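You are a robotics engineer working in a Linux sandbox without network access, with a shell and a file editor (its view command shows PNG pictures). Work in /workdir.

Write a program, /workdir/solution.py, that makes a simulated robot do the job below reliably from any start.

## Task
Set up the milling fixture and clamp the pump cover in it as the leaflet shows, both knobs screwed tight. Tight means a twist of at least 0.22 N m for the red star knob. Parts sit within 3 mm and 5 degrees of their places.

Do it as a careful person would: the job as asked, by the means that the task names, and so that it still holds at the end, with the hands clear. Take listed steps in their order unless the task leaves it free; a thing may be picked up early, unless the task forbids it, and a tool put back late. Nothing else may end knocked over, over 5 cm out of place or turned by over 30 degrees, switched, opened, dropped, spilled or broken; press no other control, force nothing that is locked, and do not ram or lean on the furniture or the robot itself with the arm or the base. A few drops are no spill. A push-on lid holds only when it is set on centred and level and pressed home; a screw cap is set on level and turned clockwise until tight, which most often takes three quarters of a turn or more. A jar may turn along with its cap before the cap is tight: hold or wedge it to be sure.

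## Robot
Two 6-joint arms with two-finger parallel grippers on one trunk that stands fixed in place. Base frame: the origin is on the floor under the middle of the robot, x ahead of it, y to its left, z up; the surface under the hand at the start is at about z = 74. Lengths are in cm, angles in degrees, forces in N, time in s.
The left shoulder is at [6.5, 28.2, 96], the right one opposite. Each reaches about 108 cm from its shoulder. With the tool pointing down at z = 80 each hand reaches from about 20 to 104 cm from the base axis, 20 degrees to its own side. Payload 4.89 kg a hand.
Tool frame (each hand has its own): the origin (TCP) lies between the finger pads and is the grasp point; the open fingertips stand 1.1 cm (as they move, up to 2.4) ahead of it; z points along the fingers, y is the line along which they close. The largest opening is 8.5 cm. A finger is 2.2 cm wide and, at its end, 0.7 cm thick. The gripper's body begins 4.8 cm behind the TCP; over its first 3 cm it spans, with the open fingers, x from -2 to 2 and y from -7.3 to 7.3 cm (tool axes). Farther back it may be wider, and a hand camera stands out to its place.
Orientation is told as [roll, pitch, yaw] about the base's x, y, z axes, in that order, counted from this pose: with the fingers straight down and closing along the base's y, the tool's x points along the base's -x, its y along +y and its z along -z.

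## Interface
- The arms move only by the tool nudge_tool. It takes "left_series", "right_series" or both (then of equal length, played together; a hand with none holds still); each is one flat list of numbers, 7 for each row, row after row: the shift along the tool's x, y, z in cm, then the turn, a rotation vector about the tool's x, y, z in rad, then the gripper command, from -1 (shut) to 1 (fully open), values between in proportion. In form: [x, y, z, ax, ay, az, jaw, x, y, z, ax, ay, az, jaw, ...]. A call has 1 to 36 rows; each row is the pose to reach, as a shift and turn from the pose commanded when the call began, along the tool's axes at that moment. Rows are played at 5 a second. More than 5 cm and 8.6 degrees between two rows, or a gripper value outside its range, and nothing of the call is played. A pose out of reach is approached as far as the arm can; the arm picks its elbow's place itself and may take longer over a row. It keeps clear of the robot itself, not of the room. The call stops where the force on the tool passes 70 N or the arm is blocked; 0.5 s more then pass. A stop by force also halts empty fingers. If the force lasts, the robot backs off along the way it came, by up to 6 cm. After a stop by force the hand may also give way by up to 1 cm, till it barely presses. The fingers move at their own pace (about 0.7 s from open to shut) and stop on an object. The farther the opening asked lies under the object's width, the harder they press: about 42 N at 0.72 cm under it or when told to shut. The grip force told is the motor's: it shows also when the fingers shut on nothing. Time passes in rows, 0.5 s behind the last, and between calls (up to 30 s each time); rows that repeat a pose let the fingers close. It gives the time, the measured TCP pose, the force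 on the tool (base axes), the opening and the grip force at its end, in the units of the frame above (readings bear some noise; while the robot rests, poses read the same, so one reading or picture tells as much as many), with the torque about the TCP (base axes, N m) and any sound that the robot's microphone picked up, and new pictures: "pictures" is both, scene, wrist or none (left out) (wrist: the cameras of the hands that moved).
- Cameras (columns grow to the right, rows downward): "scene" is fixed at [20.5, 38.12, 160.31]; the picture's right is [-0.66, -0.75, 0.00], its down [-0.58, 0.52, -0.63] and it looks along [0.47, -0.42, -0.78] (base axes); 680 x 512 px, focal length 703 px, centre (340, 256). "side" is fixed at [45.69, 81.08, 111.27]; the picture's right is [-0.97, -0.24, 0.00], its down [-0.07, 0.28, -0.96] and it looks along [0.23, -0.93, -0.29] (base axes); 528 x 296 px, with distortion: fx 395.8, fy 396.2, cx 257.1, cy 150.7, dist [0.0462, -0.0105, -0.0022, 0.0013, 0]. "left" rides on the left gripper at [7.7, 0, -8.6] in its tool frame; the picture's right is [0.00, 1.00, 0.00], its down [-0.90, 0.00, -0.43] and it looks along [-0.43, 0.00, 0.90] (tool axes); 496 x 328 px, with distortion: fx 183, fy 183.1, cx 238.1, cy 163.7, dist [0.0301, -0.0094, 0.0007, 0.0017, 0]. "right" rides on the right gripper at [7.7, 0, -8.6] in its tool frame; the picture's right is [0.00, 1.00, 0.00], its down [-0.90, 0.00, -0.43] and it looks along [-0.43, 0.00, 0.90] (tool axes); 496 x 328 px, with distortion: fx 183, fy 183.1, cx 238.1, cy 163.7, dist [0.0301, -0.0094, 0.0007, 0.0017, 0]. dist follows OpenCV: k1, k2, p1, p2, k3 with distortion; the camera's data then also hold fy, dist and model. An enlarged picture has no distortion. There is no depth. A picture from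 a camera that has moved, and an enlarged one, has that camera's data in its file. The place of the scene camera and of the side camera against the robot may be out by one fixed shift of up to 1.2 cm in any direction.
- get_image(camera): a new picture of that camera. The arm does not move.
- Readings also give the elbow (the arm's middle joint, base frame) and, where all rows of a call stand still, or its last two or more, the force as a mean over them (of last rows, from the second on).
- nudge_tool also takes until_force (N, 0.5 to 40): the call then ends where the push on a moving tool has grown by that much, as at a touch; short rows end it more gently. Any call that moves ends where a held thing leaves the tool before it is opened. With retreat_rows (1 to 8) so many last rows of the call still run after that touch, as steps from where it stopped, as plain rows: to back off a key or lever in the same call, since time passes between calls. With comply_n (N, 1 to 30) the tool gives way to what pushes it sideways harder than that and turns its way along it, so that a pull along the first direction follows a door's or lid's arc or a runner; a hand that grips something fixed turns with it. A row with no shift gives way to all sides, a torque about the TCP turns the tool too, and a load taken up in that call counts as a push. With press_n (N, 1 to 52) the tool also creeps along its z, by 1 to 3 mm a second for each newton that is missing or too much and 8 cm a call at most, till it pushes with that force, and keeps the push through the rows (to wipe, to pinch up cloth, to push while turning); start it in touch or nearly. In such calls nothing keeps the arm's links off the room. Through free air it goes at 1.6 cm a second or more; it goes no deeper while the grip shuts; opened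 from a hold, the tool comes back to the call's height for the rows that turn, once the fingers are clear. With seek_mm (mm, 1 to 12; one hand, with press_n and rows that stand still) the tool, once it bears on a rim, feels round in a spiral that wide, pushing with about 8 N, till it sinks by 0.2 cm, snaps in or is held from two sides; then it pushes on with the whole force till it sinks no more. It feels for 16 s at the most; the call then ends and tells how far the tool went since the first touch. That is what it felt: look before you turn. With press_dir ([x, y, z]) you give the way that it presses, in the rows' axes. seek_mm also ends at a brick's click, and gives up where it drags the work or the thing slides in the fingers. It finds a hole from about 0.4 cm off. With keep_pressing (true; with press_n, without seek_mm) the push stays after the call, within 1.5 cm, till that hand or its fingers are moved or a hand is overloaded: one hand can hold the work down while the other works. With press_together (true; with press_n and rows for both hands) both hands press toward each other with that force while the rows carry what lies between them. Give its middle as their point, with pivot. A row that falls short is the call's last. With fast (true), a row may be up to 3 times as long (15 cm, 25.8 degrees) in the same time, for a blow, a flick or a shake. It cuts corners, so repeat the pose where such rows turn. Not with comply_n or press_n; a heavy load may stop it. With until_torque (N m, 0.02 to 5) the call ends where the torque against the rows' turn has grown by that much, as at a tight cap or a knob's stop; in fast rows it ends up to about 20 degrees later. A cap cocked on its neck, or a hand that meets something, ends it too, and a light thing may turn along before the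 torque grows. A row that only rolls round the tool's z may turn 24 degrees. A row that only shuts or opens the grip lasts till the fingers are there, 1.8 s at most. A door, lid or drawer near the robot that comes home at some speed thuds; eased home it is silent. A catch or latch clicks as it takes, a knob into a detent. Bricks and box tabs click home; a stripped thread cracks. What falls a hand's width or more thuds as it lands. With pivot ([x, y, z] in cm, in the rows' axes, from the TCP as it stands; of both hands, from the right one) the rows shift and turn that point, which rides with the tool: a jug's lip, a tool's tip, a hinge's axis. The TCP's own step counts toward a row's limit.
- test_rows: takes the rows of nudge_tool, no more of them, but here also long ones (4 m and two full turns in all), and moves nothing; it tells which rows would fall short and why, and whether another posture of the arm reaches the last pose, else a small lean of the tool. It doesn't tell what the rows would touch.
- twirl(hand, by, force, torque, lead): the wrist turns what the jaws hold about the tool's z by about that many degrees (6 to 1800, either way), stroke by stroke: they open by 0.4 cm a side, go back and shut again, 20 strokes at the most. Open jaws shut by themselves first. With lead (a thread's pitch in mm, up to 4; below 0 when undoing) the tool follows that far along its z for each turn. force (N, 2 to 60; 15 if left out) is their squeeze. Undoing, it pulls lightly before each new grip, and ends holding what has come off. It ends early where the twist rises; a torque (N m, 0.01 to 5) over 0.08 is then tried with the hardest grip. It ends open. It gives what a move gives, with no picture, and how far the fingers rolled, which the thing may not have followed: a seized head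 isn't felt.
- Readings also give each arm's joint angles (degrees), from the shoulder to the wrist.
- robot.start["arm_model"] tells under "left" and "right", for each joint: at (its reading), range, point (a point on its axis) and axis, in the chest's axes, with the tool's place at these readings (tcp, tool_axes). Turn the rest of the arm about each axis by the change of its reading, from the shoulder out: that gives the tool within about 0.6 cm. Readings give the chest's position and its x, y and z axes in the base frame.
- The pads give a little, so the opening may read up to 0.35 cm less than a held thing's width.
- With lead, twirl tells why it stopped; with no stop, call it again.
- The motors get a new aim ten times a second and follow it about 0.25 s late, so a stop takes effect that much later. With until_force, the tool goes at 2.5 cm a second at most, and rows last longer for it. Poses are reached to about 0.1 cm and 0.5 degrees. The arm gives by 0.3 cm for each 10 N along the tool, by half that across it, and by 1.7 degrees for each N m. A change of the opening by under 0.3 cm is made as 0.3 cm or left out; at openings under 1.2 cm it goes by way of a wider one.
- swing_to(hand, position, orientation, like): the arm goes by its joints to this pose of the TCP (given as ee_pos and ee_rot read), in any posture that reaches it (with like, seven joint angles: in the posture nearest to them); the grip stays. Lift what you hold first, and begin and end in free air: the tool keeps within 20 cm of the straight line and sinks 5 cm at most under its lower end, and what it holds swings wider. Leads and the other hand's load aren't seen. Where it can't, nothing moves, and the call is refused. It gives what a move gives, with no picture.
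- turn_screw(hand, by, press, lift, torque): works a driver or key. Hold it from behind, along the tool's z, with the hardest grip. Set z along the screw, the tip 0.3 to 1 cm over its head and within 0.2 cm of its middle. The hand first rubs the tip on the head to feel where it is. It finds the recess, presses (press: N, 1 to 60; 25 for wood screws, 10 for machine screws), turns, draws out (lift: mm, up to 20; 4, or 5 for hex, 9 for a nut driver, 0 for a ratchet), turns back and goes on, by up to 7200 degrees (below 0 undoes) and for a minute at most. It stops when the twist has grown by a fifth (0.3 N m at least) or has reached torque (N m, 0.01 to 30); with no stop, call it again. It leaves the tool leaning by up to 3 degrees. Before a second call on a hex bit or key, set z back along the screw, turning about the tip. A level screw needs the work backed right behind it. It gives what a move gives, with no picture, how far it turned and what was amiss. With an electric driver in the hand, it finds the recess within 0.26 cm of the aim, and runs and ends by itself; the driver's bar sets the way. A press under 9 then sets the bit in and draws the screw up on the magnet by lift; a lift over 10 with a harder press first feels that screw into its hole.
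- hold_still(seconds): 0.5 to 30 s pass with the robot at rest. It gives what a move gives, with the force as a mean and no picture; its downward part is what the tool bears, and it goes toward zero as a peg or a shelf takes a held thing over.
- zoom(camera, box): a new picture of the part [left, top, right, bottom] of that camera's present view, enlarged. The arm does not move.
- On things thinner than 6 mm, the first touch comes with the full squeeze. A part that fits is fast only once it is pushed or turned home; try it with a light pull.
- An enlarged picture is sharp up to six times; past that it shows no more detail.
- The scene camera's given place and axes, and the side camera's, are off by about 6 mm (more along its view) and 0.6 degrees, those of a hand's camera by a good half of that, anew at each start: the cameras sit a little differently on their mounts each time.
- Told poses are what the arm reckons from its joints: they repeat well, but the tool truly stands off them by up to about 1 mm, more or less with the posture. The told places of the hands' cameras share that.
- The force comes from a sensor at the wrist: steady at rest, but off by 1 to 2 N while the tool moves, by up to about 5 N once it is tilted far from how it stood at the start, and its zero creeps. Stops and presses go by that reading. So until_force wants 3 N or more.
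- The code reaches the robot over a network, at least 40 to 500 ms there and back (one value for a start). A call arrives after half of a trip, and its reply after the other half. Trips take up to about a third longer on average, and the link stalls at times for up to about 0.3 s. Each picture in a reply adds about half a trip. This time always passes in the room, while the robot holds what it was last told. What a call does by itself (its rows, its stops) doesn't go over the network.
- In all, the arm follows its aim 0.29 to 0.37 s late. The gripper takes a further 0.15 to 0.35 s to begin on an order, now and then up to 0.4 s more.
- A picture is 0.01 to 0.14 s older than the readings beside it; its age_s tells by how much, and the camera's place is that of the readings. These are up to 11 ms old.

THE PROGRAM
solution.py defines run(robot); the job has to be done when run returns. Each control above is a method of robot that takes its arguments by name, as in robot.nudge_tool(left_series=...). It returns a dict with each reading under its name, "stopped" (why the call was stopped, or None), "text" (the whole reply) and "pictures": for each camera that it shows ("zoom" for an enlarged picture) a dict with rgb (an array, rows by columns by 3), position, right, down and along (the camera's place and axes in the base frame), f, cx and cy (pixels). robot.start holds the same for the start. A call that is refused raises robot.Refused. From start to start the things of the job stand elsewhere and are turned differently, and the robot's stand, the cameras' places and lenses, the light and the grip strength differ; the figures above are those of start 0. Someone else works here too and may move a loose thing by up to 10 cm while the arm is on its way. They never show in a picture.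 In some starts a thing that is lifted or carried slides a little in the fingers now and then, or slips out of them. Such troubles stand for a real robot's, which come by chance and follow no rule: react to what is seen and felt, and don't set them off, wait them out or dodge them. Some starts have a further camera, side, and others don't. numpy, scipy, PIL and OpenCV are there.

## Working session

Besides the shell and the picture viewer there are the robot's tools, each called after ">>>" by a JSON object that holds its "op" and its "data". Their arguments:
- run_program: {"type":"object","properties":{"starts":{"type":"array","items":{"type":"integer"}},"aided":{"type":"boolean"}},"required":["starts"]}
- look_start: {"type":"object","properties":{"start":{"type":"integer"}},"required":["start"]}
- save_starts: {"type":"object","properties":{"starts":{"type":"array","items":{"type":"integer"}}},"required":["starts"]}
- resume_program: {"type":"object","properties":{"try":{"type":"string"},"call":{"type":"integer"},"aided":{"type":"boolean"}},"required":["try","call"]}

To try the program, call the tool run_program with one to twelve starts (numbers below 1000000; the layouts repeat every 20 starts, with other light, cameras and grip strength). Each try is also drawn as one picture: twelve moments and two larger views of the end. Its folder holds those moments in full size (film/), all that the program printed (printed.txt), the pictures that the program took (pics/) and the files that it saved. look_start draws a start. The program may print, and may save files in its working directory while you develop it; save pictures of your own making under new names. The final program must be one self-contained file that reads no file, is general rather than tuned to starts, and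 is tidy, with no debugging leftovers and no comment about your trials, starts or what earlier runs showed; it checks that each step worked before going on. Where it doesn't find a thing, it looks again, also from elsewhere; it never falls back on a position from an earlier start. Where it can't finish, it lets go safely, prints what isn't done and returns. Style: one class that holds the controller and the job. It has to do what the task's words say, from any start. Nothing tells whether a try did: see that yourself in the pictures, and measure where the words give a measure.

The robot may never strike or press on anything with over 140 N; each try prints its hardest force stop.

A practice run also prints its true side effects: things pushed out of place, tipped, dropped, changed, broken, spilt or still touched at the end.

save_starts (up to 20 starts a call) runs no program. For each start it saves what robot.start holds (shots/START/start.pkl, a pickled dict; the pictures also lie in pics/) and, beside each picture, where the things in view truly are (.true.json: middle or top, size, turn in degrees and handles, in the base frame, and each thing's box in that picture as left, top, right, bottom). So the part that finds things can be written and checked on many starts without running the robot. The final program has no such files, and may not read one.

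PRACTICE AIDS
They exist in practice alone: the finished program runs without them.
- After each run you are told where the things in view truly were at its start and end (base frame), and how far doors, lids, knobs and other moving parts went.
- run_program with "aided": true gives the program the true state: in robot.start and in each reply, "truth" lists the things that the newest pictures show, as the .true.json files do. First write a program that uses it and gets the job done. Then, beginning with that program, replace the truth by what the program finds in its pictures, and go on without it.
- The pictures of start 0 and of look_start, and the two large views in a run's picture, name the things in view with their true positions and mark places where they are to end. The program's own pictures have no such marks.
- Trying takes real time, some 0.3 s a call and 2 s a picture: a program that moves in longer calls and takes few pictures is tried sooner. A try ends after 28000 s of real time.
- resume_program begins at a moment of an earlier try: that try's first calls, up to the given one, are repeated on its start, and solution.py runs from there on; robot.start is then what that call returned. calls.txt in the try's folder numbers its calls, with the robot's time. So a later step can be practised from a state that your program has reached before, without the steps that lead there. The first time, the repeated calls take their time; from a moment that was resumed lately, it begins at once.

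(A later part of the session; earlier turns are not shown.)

>>> {"op": "run_program", "data": {"starts": [200,201,202,203,204,205,206,207,208,209,210,211]}}

```text
start 200: the program ran to its end; ended at 791 s after 360 calls; force stops 0; side effects: none; picture: runs/029_start200/film.png
truly, at the start (base frame, cm): rest pad middle [85.4, 23.2, 75.5], turned -165.0 degrees; heel post middle [63.5, 23.3, 76.3], turned 59.0 degrees; rest pad middle [79.3, 28.3, 75.5], turned -32.0 degrees; heel post middle [90.7, 26.5, 76.3], turned -26.0 degrees; large locating pin middle [87.2, 16.5, 76.3], turned 163.0 degrees; small locating pin middle [58.5, 23.7, 76.3], turned -96.0 degrees; aluminium pump cover middle [55.7, 11.9, 74.8], turned -177.0 degrees; strap clamp middle [56.2, -32.3, 74.6], turned 151.0 degrees; thick washer middle [73.5, -38.7, 74.4], turned 5.0 degrees; strap clamp middle [57.0, -9.4, 74.6], turned -165.0 degrees; thick washer middle [58.0, 5.1, 74.4], turned 26.0 degrees; red star knob middle [81.8, -19.0, 75.1], turned 77.0 degrees; red star knob middle [72.4, -15.0, 75.1], turned -71.0 degrees; white pin stand middle [71.5, 33.0, 75.0], turned -90.0 degrees
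truly, at the end (base frame, cm): rest pad middle [72.5, 10.4, 77.5], turned 110.0 degrees; heel post middle [72.5, 16.8, 78.3], turned -23.0 degrees; rest pad middle [72.5, -0.4, 77.5], turned -123.0 degrees; heel post middle [72.5, -6.8, 78.3], turned 61.0 degrees; large locating pin middle [71.7, 7.0, 78.3], turned 87.0 degrees; small locating pin middle [73.4, 2.8, 78.3], turned 175.0 degrees; aluminium pump cover middle [72.4, 5.0, 79.8], turned -90.0 degrees; strap clamp middle [72.5, -3.9, 81.2], turned -90.0 degrees; thick washer middle [72.4, -3.6, 82.2], turned -75.0 degrees; strap clamp middle [72.5, 14.0, 81.2], turned 90.0 degrees; thick washer middle [72.5, 13.5, 82.2], turned -37.0 degrees; red star knob middle [72.5, -3.6, 83.7], turned 115.0 degrees; red star knob middle [72.5, 13.6, 83.7], turned -97.0 degrees; white pin stand middle [71.5, 33.0, 75.0], turned -90.0 degrees

start 201: the program ran to its end; ended at 889 s after 414 calls; force stops 0; side effects: none; picture: runs/029_start201/film.png
truly, at the start (base frame, cm): rest pad middle [76.9, 24.3, 75.5], turned 146.0 degrees; heel post middle [79.0, 29.3, 76.3], turned 22.0 degrees; rest pad middle [74.5, 6.2, 75.5], turned 42.0 degrees; heel post middle [43.7, 13.7, 76.3], turned -149.0 degrees; large locating pin middle [78.5, 12.5, 76.3], turned -170.0 degrees; small locating pin middle [48.2, 29.0, 76.3], turned -95.0 degrees; aluminium pump cover middle [47.1, -5.9, 74.8], turned -145.0 degrees; strap clamp middle [75.5, -3.9, 74.6], turned -52.0 degrees; thick washer middle [74.7, -19.6, 74.4], turned -74.0 degrees; strap clamp middle [63.3, -21.5, 74.6], turned 169.0 degrees; thick washer middle [71.0, -29.5, 74.4], turned -111.0 degrees; red star knob middle [82.3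, -34.4, 75.1], turned 77.0 degrees; red star knob middle [69.5, -39.9, 75.1], turned -148.0 degrees; white pin stand middle [61.5, 28.0, 75.0], turned -90.0 degrees
truly, at the end (base frame, cm): rest pad middle [62.5, -5.4, 77.5], turned -143.0 degrees; heel post middle [62.5, -11.8, 78.3], turned 108.0 degrees; rest pad middle [62.5, 5.5, 77.5], turned -27.0 degrees; heel post middle [62.5, 11.8, 78.3], turned 150.0 degrees; large locating pin middle [61.7, 2.0, 78.3], turned 101.0 degrees; small locating pin middle [63.4, -2.2, 78.3], turned 170.0 degrees; aluminium pump cover middle [62.4, 0.0, 79.8], turned -90.0 degrees; strap clamp middle [62.4, 9.0, 81.2], turned 90.0 degrees; thick washer middle [62.4, 8.6, 82.2], turned 12.0 degrees; strap clamp middle [62.4, -9.0, 81.2], turned -89.0 degrees; thick washer middle [62.5, -8.5, 82.2], turned 24.0 degrees; red star knob middle [62.5, 8.6, 83.7], turned 119.0 degrees; red star knob middle [62.5, -8.6, 83.7], turned -102.0 degrees; white pin stand middle [61.5, 28.0, 75.0], turned -90.0 degrees
Trying again: the heel post slipped out of the fingers.
Trying again: the washer slipped out of the fingers.

start 202: the program ran to its end; ended at 992 s after 364 calls; force stops 0; side effects: none; picture: runs/029_start202/film.png
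truly, at the start (base frame, cm): rest pad middle [80.9, 15.8, 75.5], turned -92.0 degrees; heel post middle [56.9, 32.5, 76.3], turned 69.0 degrees; rest pad middle [79.0, -11.0, 75.5], turned 122.0 degrees; heel post middle [83.4, 43.7, 76.3], turned 167.0 degrees; large locating pin middle [82.0, 27.9, 76.3], turned 86.0 degrees; small locating pin middle [76.0, 5.6, 76.3], turned 137.0 degrees; aluminium pump cover middle [52.8, -0.3, 74.8], turned -2.0 degrees; strap clamp middle [55.5, -34.3, 74.6], turned -86.0 degrees; thick washer middle [69.9, -33.9, 74.4], turned -23.0 degrees; strap clamp middle [58.7, -22.2, 74.6], turned 96.0 degrees; thick washer middle [51.6, -15.0, 74.4], turned 108.0 degrees; red star knob middle [73.9, -26.3, 75.1], turned 60.0 degrees; red star knob middle [69.5, -40.6, 75.1], turned -168.0 degrees; white pin stand middle [66.5, 28.0, 75.0], turned -90.0 degrees
truly, at the end (base frame, cm): rest pad middle [67.5, 5.5, 77.5], turned -171.0 degrees; heel post middle [67.5, 11.8, 78.3], turned -19.0 degrees; rest pad middle [67.5, -5.4, 77.5], turned -158.0 degrees; heel post middle [67.5, -11.7, 78.3], turned -110.0 degrees; large locating pin middle [66.7, 2.1, 78.3], turned -3.0 degrees; small locating pin middle [68.4, -2.1, 78.3], turned 49.0 degrees; aluminium pump cover middle [67.5, 0.1, 79.8], turned -90.0 degrees; strap clamp middle [67.5, -8.9, 81.2], turned -90.0 degrees; thick washer middle [67.6, -8.6, 82.2], turned 65.0 degrees; strap clamp middle [67.6, 9.0, 81.2], turned 90.0 degrees; thick washer middle [67.6, 8.6, 82.2], turned -178.0 degrees; red star knob middle [67.5, 8.6, 83.7], turned 115.0 degrees; red star knob middle [67.5, -8.6, 83.7], turned -94.0 degrees; white pin stand middle [66.5, 28.0, 75.0],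 turned -90.0 degrees

start 203: the program ran to its end; ended at 1010 s after 450 calls; force stops 0; side effects: none; picture: runs/029_start203/film.png
truly, at the start (base frame, cm): rest pad middle [41.8, 8.3, 75.5], turned 167.0 degrees; heel post middle [69.0, 11.1, 74.9], turned -50.0 degrees; rest pad middle [71.3, 17.9, 75.5], turned 93.0 degrees; heel post middle [42.7, -1.7, 76.3], turned 160.0 degrees; large locating pin middle [69.7, 43.2, 76.3], turned -158.0 degrees; small locating pin middle [37.9, 3.7, 76.3], turned 144.0 degrees; aluminium pump cover middle [47.0, -24.3, 74.8], turned 151.0 degrees; strap clamp middle [61.1, -32.2, 74.6], turned -114.0 degrees; thick washer middle [71.1, -5.8, 74.4], turned -73.0 degrees; strap clamp middle [51.3, -41.5, 74.6], turned 93.0 degrees; thick washer middle [76.6, -38.2, 74.4], turned -180.0 degrees; red star knob middle [36.3, -25.8, 75.1], turned 19.0 degrees; red star knob middle [57.4, -41.7, 75.1], turned 77.0 degrees; white pin stand middle [56.5, 28.0, 75.0], turned -90.0 degrees; leaflet middle [88.7, 4.8, 87.3], turned -83.0 degrees
truly, at the end (base frame, cm): rest pad middle [57.5, 5.4, 77.5], turned 113.0 degrees; heel post middle [57.5, 11.8, 78.3], turned 148.0 degrees; rest pad middle [57.5, -5.4, 77.5], turned 4.0 degrees; heel post middle [57.5, -11.8, 78.3], turned -146.0 degrees; large locating pin middle [56.7, 2.0, 78.3], turned -76.0 degrees; small locating pin middle [58.4, -2.2, 78.3], turned 88.0 degrees; aluminium pump cover middle [57.4, 0.0, 79.8], turned -90.0 degrees; strap clamp middle [57.5, 8.9, 81.2], turned 90.0 degrees; thick washer middle [57.5, 8.7, 82.2], turned -9.0 degrees; strap clamp middle [57.5, -9.0, 81.2], turned -90.0 degrees; thick washer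 middle [57.6, -8.6, 82.2], turned 92.0 degrees; red star knob middle [57.5, 8.6, 83.7], turned 46.0 degrees; red star knob middle [57.5, -8.6, 83.7], turned 148.0 degrees; white pin stand middle [56.5, 28.0, 75.0], turned -90.0 degrees; leaflet middle [88.7, 4.8, 87.3], turned -83.0 degrees
Trying again: the strap slipped out of the fingers.

start 204: the program ran to its end; ended at 906 s after 366 calls; force stops 0; side effects: none; picture: runs/029_start204/film.png
truly, at the start (base frame, cm): rest pad middle [70.4, 13.5, 75.5], turned 92.0 degrees; heel post middle [39.4, 5.5, 76.3], turned -123.0 degrees; rest pad middle [69.9, 25.7, 75.5], turned 128.0 degrees; heel post middle [48.9, 5.5, 76.3], turned 72.0 degrees; large locating pin middle [72.3, 2.2, 76.3], turned -145.0 degrees; small locating pin middle [36.9, 32.6, 76.3], turned -118.0 degrees; aluminium pump cover middle [36.4, -7.6, 74.8], turned -84.0 degrees; strap clamp middle [61.9, -41.2, 74.6], turned 158.0 degrees; thick washer middle [71.9, -8.6, 74.4], turned -7.0 degrees; strap clamp middle [63.6, -30.0, 74.6], turned 88.0 degrees; thick washer middle [47.9, -24.4, 74.4], turned 143.0 degrees; red star knob middle [63.6, -20.3, 75.1], turned 38.0 degrees; red star knob middle [48.2, -8.1, 75.1], turned 121.0 degrees; white pin stand middle [56.5, 28.0, 75.0], turned -90.0 degrees; leaflet middle [90.2, 3.1, 87.3], turned -91.0 degrees
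truly, at the end (base frame, cm): rest pad middle [57.5, 5.4, 77.5], turned 11.0 degrees; heel post middle [57.5, -11.8, 78.3], turned -177.0 degrees; rest pad middle [57.5, -5.4, 77.5], turned -148.0 degrees; heel post middle [57.5, 11.8, 78.3], turned -14.0 degrees; large locating pin middle [56.7, 2.0, 78.3], turned 151.0 degrees; small locating pin middle [58.4, -2.2, 78.3], turned -29.0 degrees; aluminium pump cover middle [57.5, 0.0, 79.8], turned -90.0 degrees; strap clamp middle [57.5, -9.0, 81.2], turned -90.0 degrees; thick washer middle [57.5, 8.6, 82.2], turned 64.0 degrees; strap clamp middle [57.5, 9.0, 81.2], turned 90.0 degrees; thick washer middle [57.5, -8.6, 82.2], turned -137.0 degrees; red star knob middle [57.5, -8.6, 83.7], turned 77.0 degrees; red star knob middle [57.5, 8.6, 83.7], turned 149.0 degrees; white pin stand middle [56.5, 28.0, 75.0], turned -90.0 degrees

start 205: the program ran to its end; ended at 1075 s after 438 calls; force stops 0; side effects: none; picture: runs/029_start205/film.png
truly, at the start (base frame, cm): rest pad middle [80.8, 32.8, 75.5], turned -39.0 degrees; heel post middle [61.4, 42.3, 76.3], turned -11.0 degrees; rest pad middle [77.3, 22.8, 75.5], turned -118.0 degrees; heel post middle [59.7, 29.6, 76.3], turned -64.0 degrees; large locating pin middle [59.6, 23.9, 76.3], turned -156.0 degrees; small locating pin middle [80.7, 28.5, 76.3], turned -5.0 degrees; aluminium pump cover middle [54.8, 11.5, 74.8], turned 156.0 degrees; strap clamp middle [81.6, -35.1, 74.6], turned -23.0 degrees; thick washer middle [73.5, -22.6, 74.4], turned -54.0 degrees; strap clamp middle [89.7, -11.2, 74.6], turned 170.0 degrees; thick washer middle [83.9, 2.2, 74.4], turned 72.0 degrees; red star knob middle [87.6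, -26.7, 75.1], turned -97.0 degrees; red star knob middle [59.8, -9.1, 75.1], turned 75.0 degrees; white pin stand middle [71.5, 33.0, 75.0], turned -90.0 degrees
truly, at the end (base frame, cm): rest pad middle [72.5, -0.4, 77.5], turned -21.0 degrees; heel post middle [72.5, -6.8, 78.3], turned -3.0 degrees; rest pad middle [72.5, 10.4, 77.5], turned -145.0 degrees; heel post middle [72.5, 16.8, 78.3], turned 20.0 degrees; large locating pin middle [71.7, 7.0, 78.3], turned 115.0 degrees; small locating pin middle [73.4, 2.8, 78.3], turned -92.0 degrees; aluminium pump cover middle [72.5, 5.1, 79.8], turned -90.0 degrees; strap clamp middle [72.5, 14.0, 81.2], turned 89.0 degrees; thick washer middle [72.5, -3.5, 82.2], turned 28.0 degrees; strap clamp middle [72.5, -4.0, 81.2], turned -89.0 degrees; thick washer middle [72.4, 13.6, 82.2], turned -10.0 degrees; red star knob middle [72.5, -3.6, 83.7], turned -64.0 degrees; red star knob middle [72.5, 13.6, 83.7], turned 112.0 degrees; white pin stand middle [71.5, 33.0, 75.0], turned -90.0 degrees
Trying again: the pump cover slipped out of the fingers.
Trying again: the heel post slipped out of the fingers.
Trying again: the strap is not as it was seen before.

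start 206: the program ran to its end; ended at 895 s after 375 calls; force stops 0; side effects: none; picture: runs/029_start206/film.png
truly, at the start (base frame, cm): rest pad middle [86.0, 22.1, 75.5], turned -174.0 degrees; heel post middle [62.8, 25.1, 76.3], turned -165.0 degrees; rest pad middle [49.4, 4.6, 75.5], turned 26.0 degrees; heel post middle [82.8, 30.2, 76.3], turned -24.0 degrees; large locating pin middle [81.1, 36.3, 76.3], turned 177.0 degrees; small locating pin middle [56.8, 25.7, 76.3], turned 13.0 degrees; aluminium pump cover middle [57.5, 13.2, 74.8], turned 81.0 degrees; strap clamp middle [54.8, -7.7, 74.6], turned -74.0 degrees; thick washer middle [65.4, -38.7, 74.4], turned -64.0 degrees; strap clamp middle [79.7, -33.4, 74.6], turned 117.0 degrees; thick washer middle [86.1, -7.0, 74.4], turned -69.0 degrees; red star knob middle [74.9, -25.1, 75.1], turned 119.0 degrees; red star knob middle [52.5, -19.1, 75.1], turned 179.0 degrees; white pin stand middle [71.5, 28.0, 75.0], turned -90.0 degrees
truly, at the end (base frame, cm): rest pad middle [72.5, 5.4, 77.5], turned 99.0 degrees; heel post middle [72.5, 11.8, 78.3], turned 115.0 degrees; rest pad middle [72.5, -5.4, 77.5], turned -63.0 degrees; heel post middle [72.5, -11.8, 78.3], turned 57.0 degrees; large locating pin middle [71.7, 2.0, 78.3], turned -105.0 degrees; small locating pin middle [73.4, -2.2, 78.3], turned -72.0 degrees; aluminium pump cover middle [72.4, -0.1, 79.8], turned -90.0 degrees; strap clamp middle [72.5, 9.0, 81.2], turned 90.0 degrees; thick washer middle [72.4, -8.6, 82.2], turned -146.0 degrees; strap clamp middle [72.5, -8.9, 81.2], turned -90.0 degrees; thick washer middle [72.5, 8.7, 82.2], turned 0.0 degrees; red star knob middle [72.5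, 8.6, 83.7], turned 152.0 degrees; red star knob middle [72.5, -8.6, 83.7], turned -138.0 degrees; white pin stand middle [71.5, 28.0, 75.0], turned -90.0 degrees
Trying again: the strap is not as it was seen before.

start 207: the program ran to its end; ended at 885 s after 382 calls; force stops 0; side effects: none; picture: runs/029_start207/film.png
truly, at the start (base frame, cm): rest pad middle [62.6, 34.7, 75.5], turned 160.0 degrees; heel post middle [44.7, 8.5, 76.3], turned -126.0 degrees; rest pad middle [76.1, 11.7, 75.5], turned -97.0 degrees; heel post middle [55.5, 11.3, 76.3], turned 176.0 degrees; large locating pin middle [63.1, 8.1, 75.2], turned -4.0 degrees; small locating pin middle [50.2, 32.0, 76.3], turned 175.0 degrees; aluminium pump cover middle [45.8, -3.7, 74.8], turned 134.0 degrees; strap clamp middle [74.1, -31.0, 74.6], turned 164.0 degrees; thick washer middle [46.7, -26.9, 74.4], turned -72.0 degrees; strap clamp middle [72.5, -40.2, 74.6], turned -21.0 degrees; thick washer middle [45.7, -40.4, 74.4], turned 23.0 degrees; red star knob middle [58.2, -33.7, 75.1], turned -24.0 degrees; red star knob middle [65.0, -41.4, 75.1], turned -89.0 degrees; white pin stand middle [61.5, 18.0, 75.0], turned -90.0 degrees
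truly, at the end (base frame, cm): rest pad middle [62.5, -15.4, 77.5], turned -123.0 degrees; heel post middle [62.5, -21.8, 78.3], turned 169.0 degrees; rest pad middle [62.5, -4.5, 77.5], turned -174.0 degrees; heel post middle [62.5, 1.8, 78.3], turned 104.0 degrees; large locating pin middle [61.7, -8.0, 78.3], turned -124.0 degrees; small locating pin middle [63.4, -12.2, 78.3], turned -98.0 degrees; aluminium pump cover middle [62.4, -10.0, 79.8], turned -90.0 degrees; strap clamp middle [62.6, -1.1, 81.2], turned 90.0 degrees; thick washer middle [62.5, -1.4, 82.2], turned -164.0 degrees; strap clamp middle [62.6, -19.0, 81.2], turned -90.0 degrees; thick washer middle [62.5, -18.6, 82.2], turned -54.0 degrees; red star knob middle [62.5, -1.4, 83.7], turned 9.0 degrees; red star knob middle [62.5, -18.6, 83.7], turned -28.0 degrees; white pin stand middle [61.5, 18.0, 75.0], turned -90.0 degrees

start 208: the program ran to its end; ended at 1032 s after 386 calls; force stops 0; side effects: none; picture: runs/029_start208/film.png
truly, at the start (base frame, cm): rest pad middle [92.1, 18.8, 75.5], turned 15.0 degrees; heel post middle [78.1, 38.1, 76.3], turned -27.0 degrees; rest pad middle [61.7, -15.0, 75.5], turned 75.0 degrees; heel post middle [88.8, 10.7, 76.3], turned -145.0 degrees; large locating pin middle [80.7, 32.6, 76.3], turned -103.0 degrees; small locating pin middle [61.2, 16.1, 76.3], turned 64.0 degrees; aluminium pump cover middle [55.2, 4.8, 74.8], turned -82.0 degrees; strap clamp middle [87.8, -23.6, 74.6], turned -116.0 degrees; thick washer middle [50.5, -42.0, 74.4], turned -18.0 degrees; strap clamp middle [67.4, -37.6, 74.6], turned 106.0 degrees; thick washer middle [59.5, -8.5, 74.4], turned 50.0 degrees; red star knob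 middle [84.4, -11.4, 75.1], turned 143.0 degrees; red star knob middle [95.6, -40.7, 75.1], turned 21.0 degrees; white pin stand middle [71.5, 23.0, 75.0], turned -90.0 degrees
truly, at the end (base frame, cm): rest pad middle [72.5, -10.4, 77.5], turned -75.0 degrees; heel post middle [72.5, -16.8, 78.3], turned 48.0 degrees; rest pad middle [72.5, 0.4, 77.5], turned 156.0 degrees; heel post middle [72.5, 6.8, 78.3], turned 133.0 degrees; large locating pin middle [71.7, -3.0, 78.3], turned 169.0 degrees; small locating pin middle [73.4, -7.2, 78.3], turned -11.0 degrees; aluminium pump cover middle [72.5, -4.9, 79.8], turned -90.0 degrees; strap clamp middle [72.6, 3.9, 81.2], turned 90.0 degrees; thick washer middle [72.5, -13.7, 82.2], turned -87.0 degrees; strap clamp middle [72.5, -14.1, 81.2], turned -90.0 degrees; thick washer middle [72.4, 3.6, 82.2], turned 116.0 degrees; red star knob middle [72.5, 3.6, 83.7], turned -172.0 degrees; red star knob middle [72.5, -13.6, 83.7], turned 80.0 degrees; white pin stand middle [71.5, 23.0, 75.0], turned -90.0 degrees

start 209: the program ran to its end; ended at 893 s after 408 calls; force stops 0; side effects: none; picture: runs/029_start209/film.png
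truly, at the start (base frame, cm): rest pad middle [41.1, 14.6, 75.5], turned -133.0 degrees; heel post middle [40.0, 7.8, 76.3], turned -67.0 degrees; rest pad middle [61.4, 24.4, 75.5], turned -165.0 degrees; heel post middle [51.4, 41.3, 76.3], turned 170.0 degrees; large locating pin middle [60.6, -7.0, 76.3], turned -95.0 degrees; small locating pin middle [69.5, 5.2, 76.3], turned -176.0 degrees; aluminium pump cover middle [36.0, -5.2, 74.8], turned 128.0 degrees; strap clamp middle [61.6, -29.4, 74.6], turned -168.0 degrees; thick washer middle [47.8, -39.3, 74.4], turned 110.0 degrees; strap clamp middle [42.2, -29.3, 74.6], turned 169.0 degrees; thick washer middle [30.0, -16.0, 74.4], turned 24.0 degrees; red star knob middle [36.3, -20.7, 75.1], turned 136.0 degrees; red star knob middle [37.9, -34.8, 75.1], turned 4.0 degrees; white pin stand middle [49.5, 25.8, 75.0], turned -86.0 degrees; leaflet middle [83.4, -1.7, 87.3], turned -95.0 degrees
truly, at the end (base frame, cm): rest pad middle [52.5, 0.4, 77.5], turned 160.0 degrees; heel post middle [52.5, 6.8, 78.3], turned -131.0 degrees; rest pad middle [52.5, -10.4, 77.5], turned -153.0 degrees; heel post middle [52.5, -16.8, 78.3], turned -119.0 degrees; large locating pin middle [51.7, -3.0, 78.3], turned -8.0 degrees; small locating pin middle [53.4, -7.2, 78.3], turned 114.0 degrees; aluminium pump cover middle [52.4, -4.9, 79.8], turned -90.0 degrees; strap clamp middle [52.5, 3.9, 81.2], turned 90.0 degrees; thick washer middle [52.5, -13.6, 82.2], turned 30.0 degrees; strap clamp middle [52.4, -13.9, 81.2], turned -90.0 degrees; thick washer middle [52.5, 3.7, 82.2], turned 99.0 degrees; red star knob middle [52.5, 3.6, 83.7], turned 152.0 degrees; red star knob middle [52.5, -13.6, 83.7],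 turned 45.0 degrees; white pin stand middle [49.5, 25.8, 75.0], turned -86.0 degrees; leaflet middle [83.4, -1.7, 87.3], turned -95.0 degrees

start 210: the program ran to its end; ended at 1071 s after 428 calls; force stops 0; side effects: none; picture: runs/029_start210/film.png
truly, at the start (base frame, cm): rest pad middle [53.8, 29.9, 75.5], turned -167.0 degrees; heel post middle [67.7, 19.9, 76.3], turned -134.0 degrees; rest pad middle [45.4, 7.3, 75.5], turned 12.0 degrees; heel post middle [50.0, 9.8, 76.3], turned -174.0 degrees; large locating pin middle [56.5, 32.6, 76.3], turned 114.0 degrees; small locating pin middle [53.8, -4.4, 76.3], turned -102.0 degrees; aluminium pump cover middle [45.9, -22.2, 74.8], turned -120.0 degrees; strap clamp middle [68.1, -33.5, 74.6], turned -39.0 degrees; thick washer middle [48.7, -6.6, 74.4], turned -170.0 degrees; strap clamp middle [80.9, -38.0, 74.6], turned -68.0 degrees; thick washer middle [53.0, -46.4, 74.4], turned -27.0 degrees; red star knob middle [68.6, -20.7, 75.1], turned 37.0 degrees; red star knob middle [62.1, -45.4, 75.1], turned -136.0 degrees; white pin stand middle [66.4, 31.1, 75.0], turned -85.0 degrees; leaflet middle [89.4, 7.0, 87.3], turned -94.0 degrees
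truly, at the end (base frame, cm): rest pad middle [62.5, -5.4, 77.5], turned 154.0 degrees; heel post middle [62.5, 11.8, 78.3], turned 143.0 degrees; rest pad middle [62.5, 5.4, 77.5], turned -66.0 degrees; heel post middle [62.5, -11.8, 78.3], turned 121.0 degrees; large locating pin middle [61.7, 2.0, 78.3], turned -167.0 degrees; small locating pin middle [63.4, -2.2, 78.3], turned -25.0 degrees; aluminium pump cover middle [62.5, -0.1, 79.8], turned -90.0 degrees; strap clamp middle [62.6, 8.9, 81.2], turned 90.0 degrees; thick washer middle [62.6, 8.6, 82.2], turned -111.0 degrees; strap clamp middle [62.5, -9.0, 81.2], turned -90.0 degrees; thick washer middle [62.5, -8.6, 82.2], turned -94.0 degrees; red star knob middle [62.5, 8.6, 83.7], turned 78.0 degrees; red star knob middle [62.5, -8.6, 83.7], turned -68.0 degrees; white pin stand middle [66.4, 31.1, 75.0], turned -85.0 degrees; leaflet middle [89.4, 7.0, 87.3], turned -94.0 degrees
Trying again: the rest pad slipped out of the fingers.

start 211: the program ran to its end; ended at 954 s after 418 calls; force stops 0; side effects: none; picture: runs/029_start211/film.png
truly, at the start (base frame, cm): rest pad middle [69.8, 15.4, 75.5], turned -123.0 degrees; heel post middle [64.0, 18.9, 76.3], turned -6.0 degrees; rest pad middle [63.1, 38.9, 75.5], turned -59.0 degrees; heel post middle [45.3, 37.0, 76.3], turned -90.0 degrees; large locating pin middle [71.0, 25.8, 76.3], turned 136.0 degrees; small locating pin middle [70.2, 5.2, 76.3], turned 82.0 degrees; aluminium pump cover middle [43.1, 13.5, 74.8], turned -115.0 degrees; strap clamp middle [39.9, -1.3, 74.6], turned 83.0 degrees; thick washer middle [58.9, -23.0, 74.4], turned 128.0 degrees; strap clamp middle [70.7, -8.7, 74.6],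 turned 68.0 degrees; thick washer middle [53.7, -22.0, 74.4], turned -122.0 degrees; red star knob middle [42.9, -30.1, 75.1], turned 63.0 degrees; red star knob middle [48.7, -20.6, 75.1], turned -80.0 degrees; white pin stand middle [56.5, 28.0, 75.0], turned -90.0 degrees; leaflet middle [88.7, -7.2, 87.3], turned -96.0 degrees
truly, at the end (base frame, cm): rest pad middle [57.5, 5.4, 77.5], turned 153.0 degrees; heel post middle [57.5, 11.8, 78.3], turned -82.0 degrees; rest pad middle [57.5, -5.4, 77.5], turned 24.0 degrees; heel post middle [57.5, -11.8, 78.3], turned -15.0 degrees; large locating pin middle [56.7, 2.0, 78.3], turned -136.0 degrees; small locating pin middle [58.4, -2.2, 78.3], turned 18.0 degrees; aluminium pump cover middle [57.5, 0.0, 79.8], turned -90.0 degrees; strap clamp middle [57.6, 9.0, 81.2], turned 90.0 degrees; thick washer middle [57.5, -8.5, 82.2], turned -153.0 degrees; strap clamp middle [57.5, -8.9, 81.2], turned -90.0 degrees; thick washer middle [57.5, 8.7, 82.2], turned -44.0 degrees; red star knob middle [57.5, -8.6, 83.7], turned 112.0 degrees; red star knob middle [57.5, 8.6, 83.7], turned 78.0 degrees; white pin stand middle [56.5, 28.0, 75.0], turned -90.0 degrees; leaflet middle [88.7, -7.2, 87.3], turned -96.0 degrees
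Trying again: the star knob slipped out of the fingers.
```

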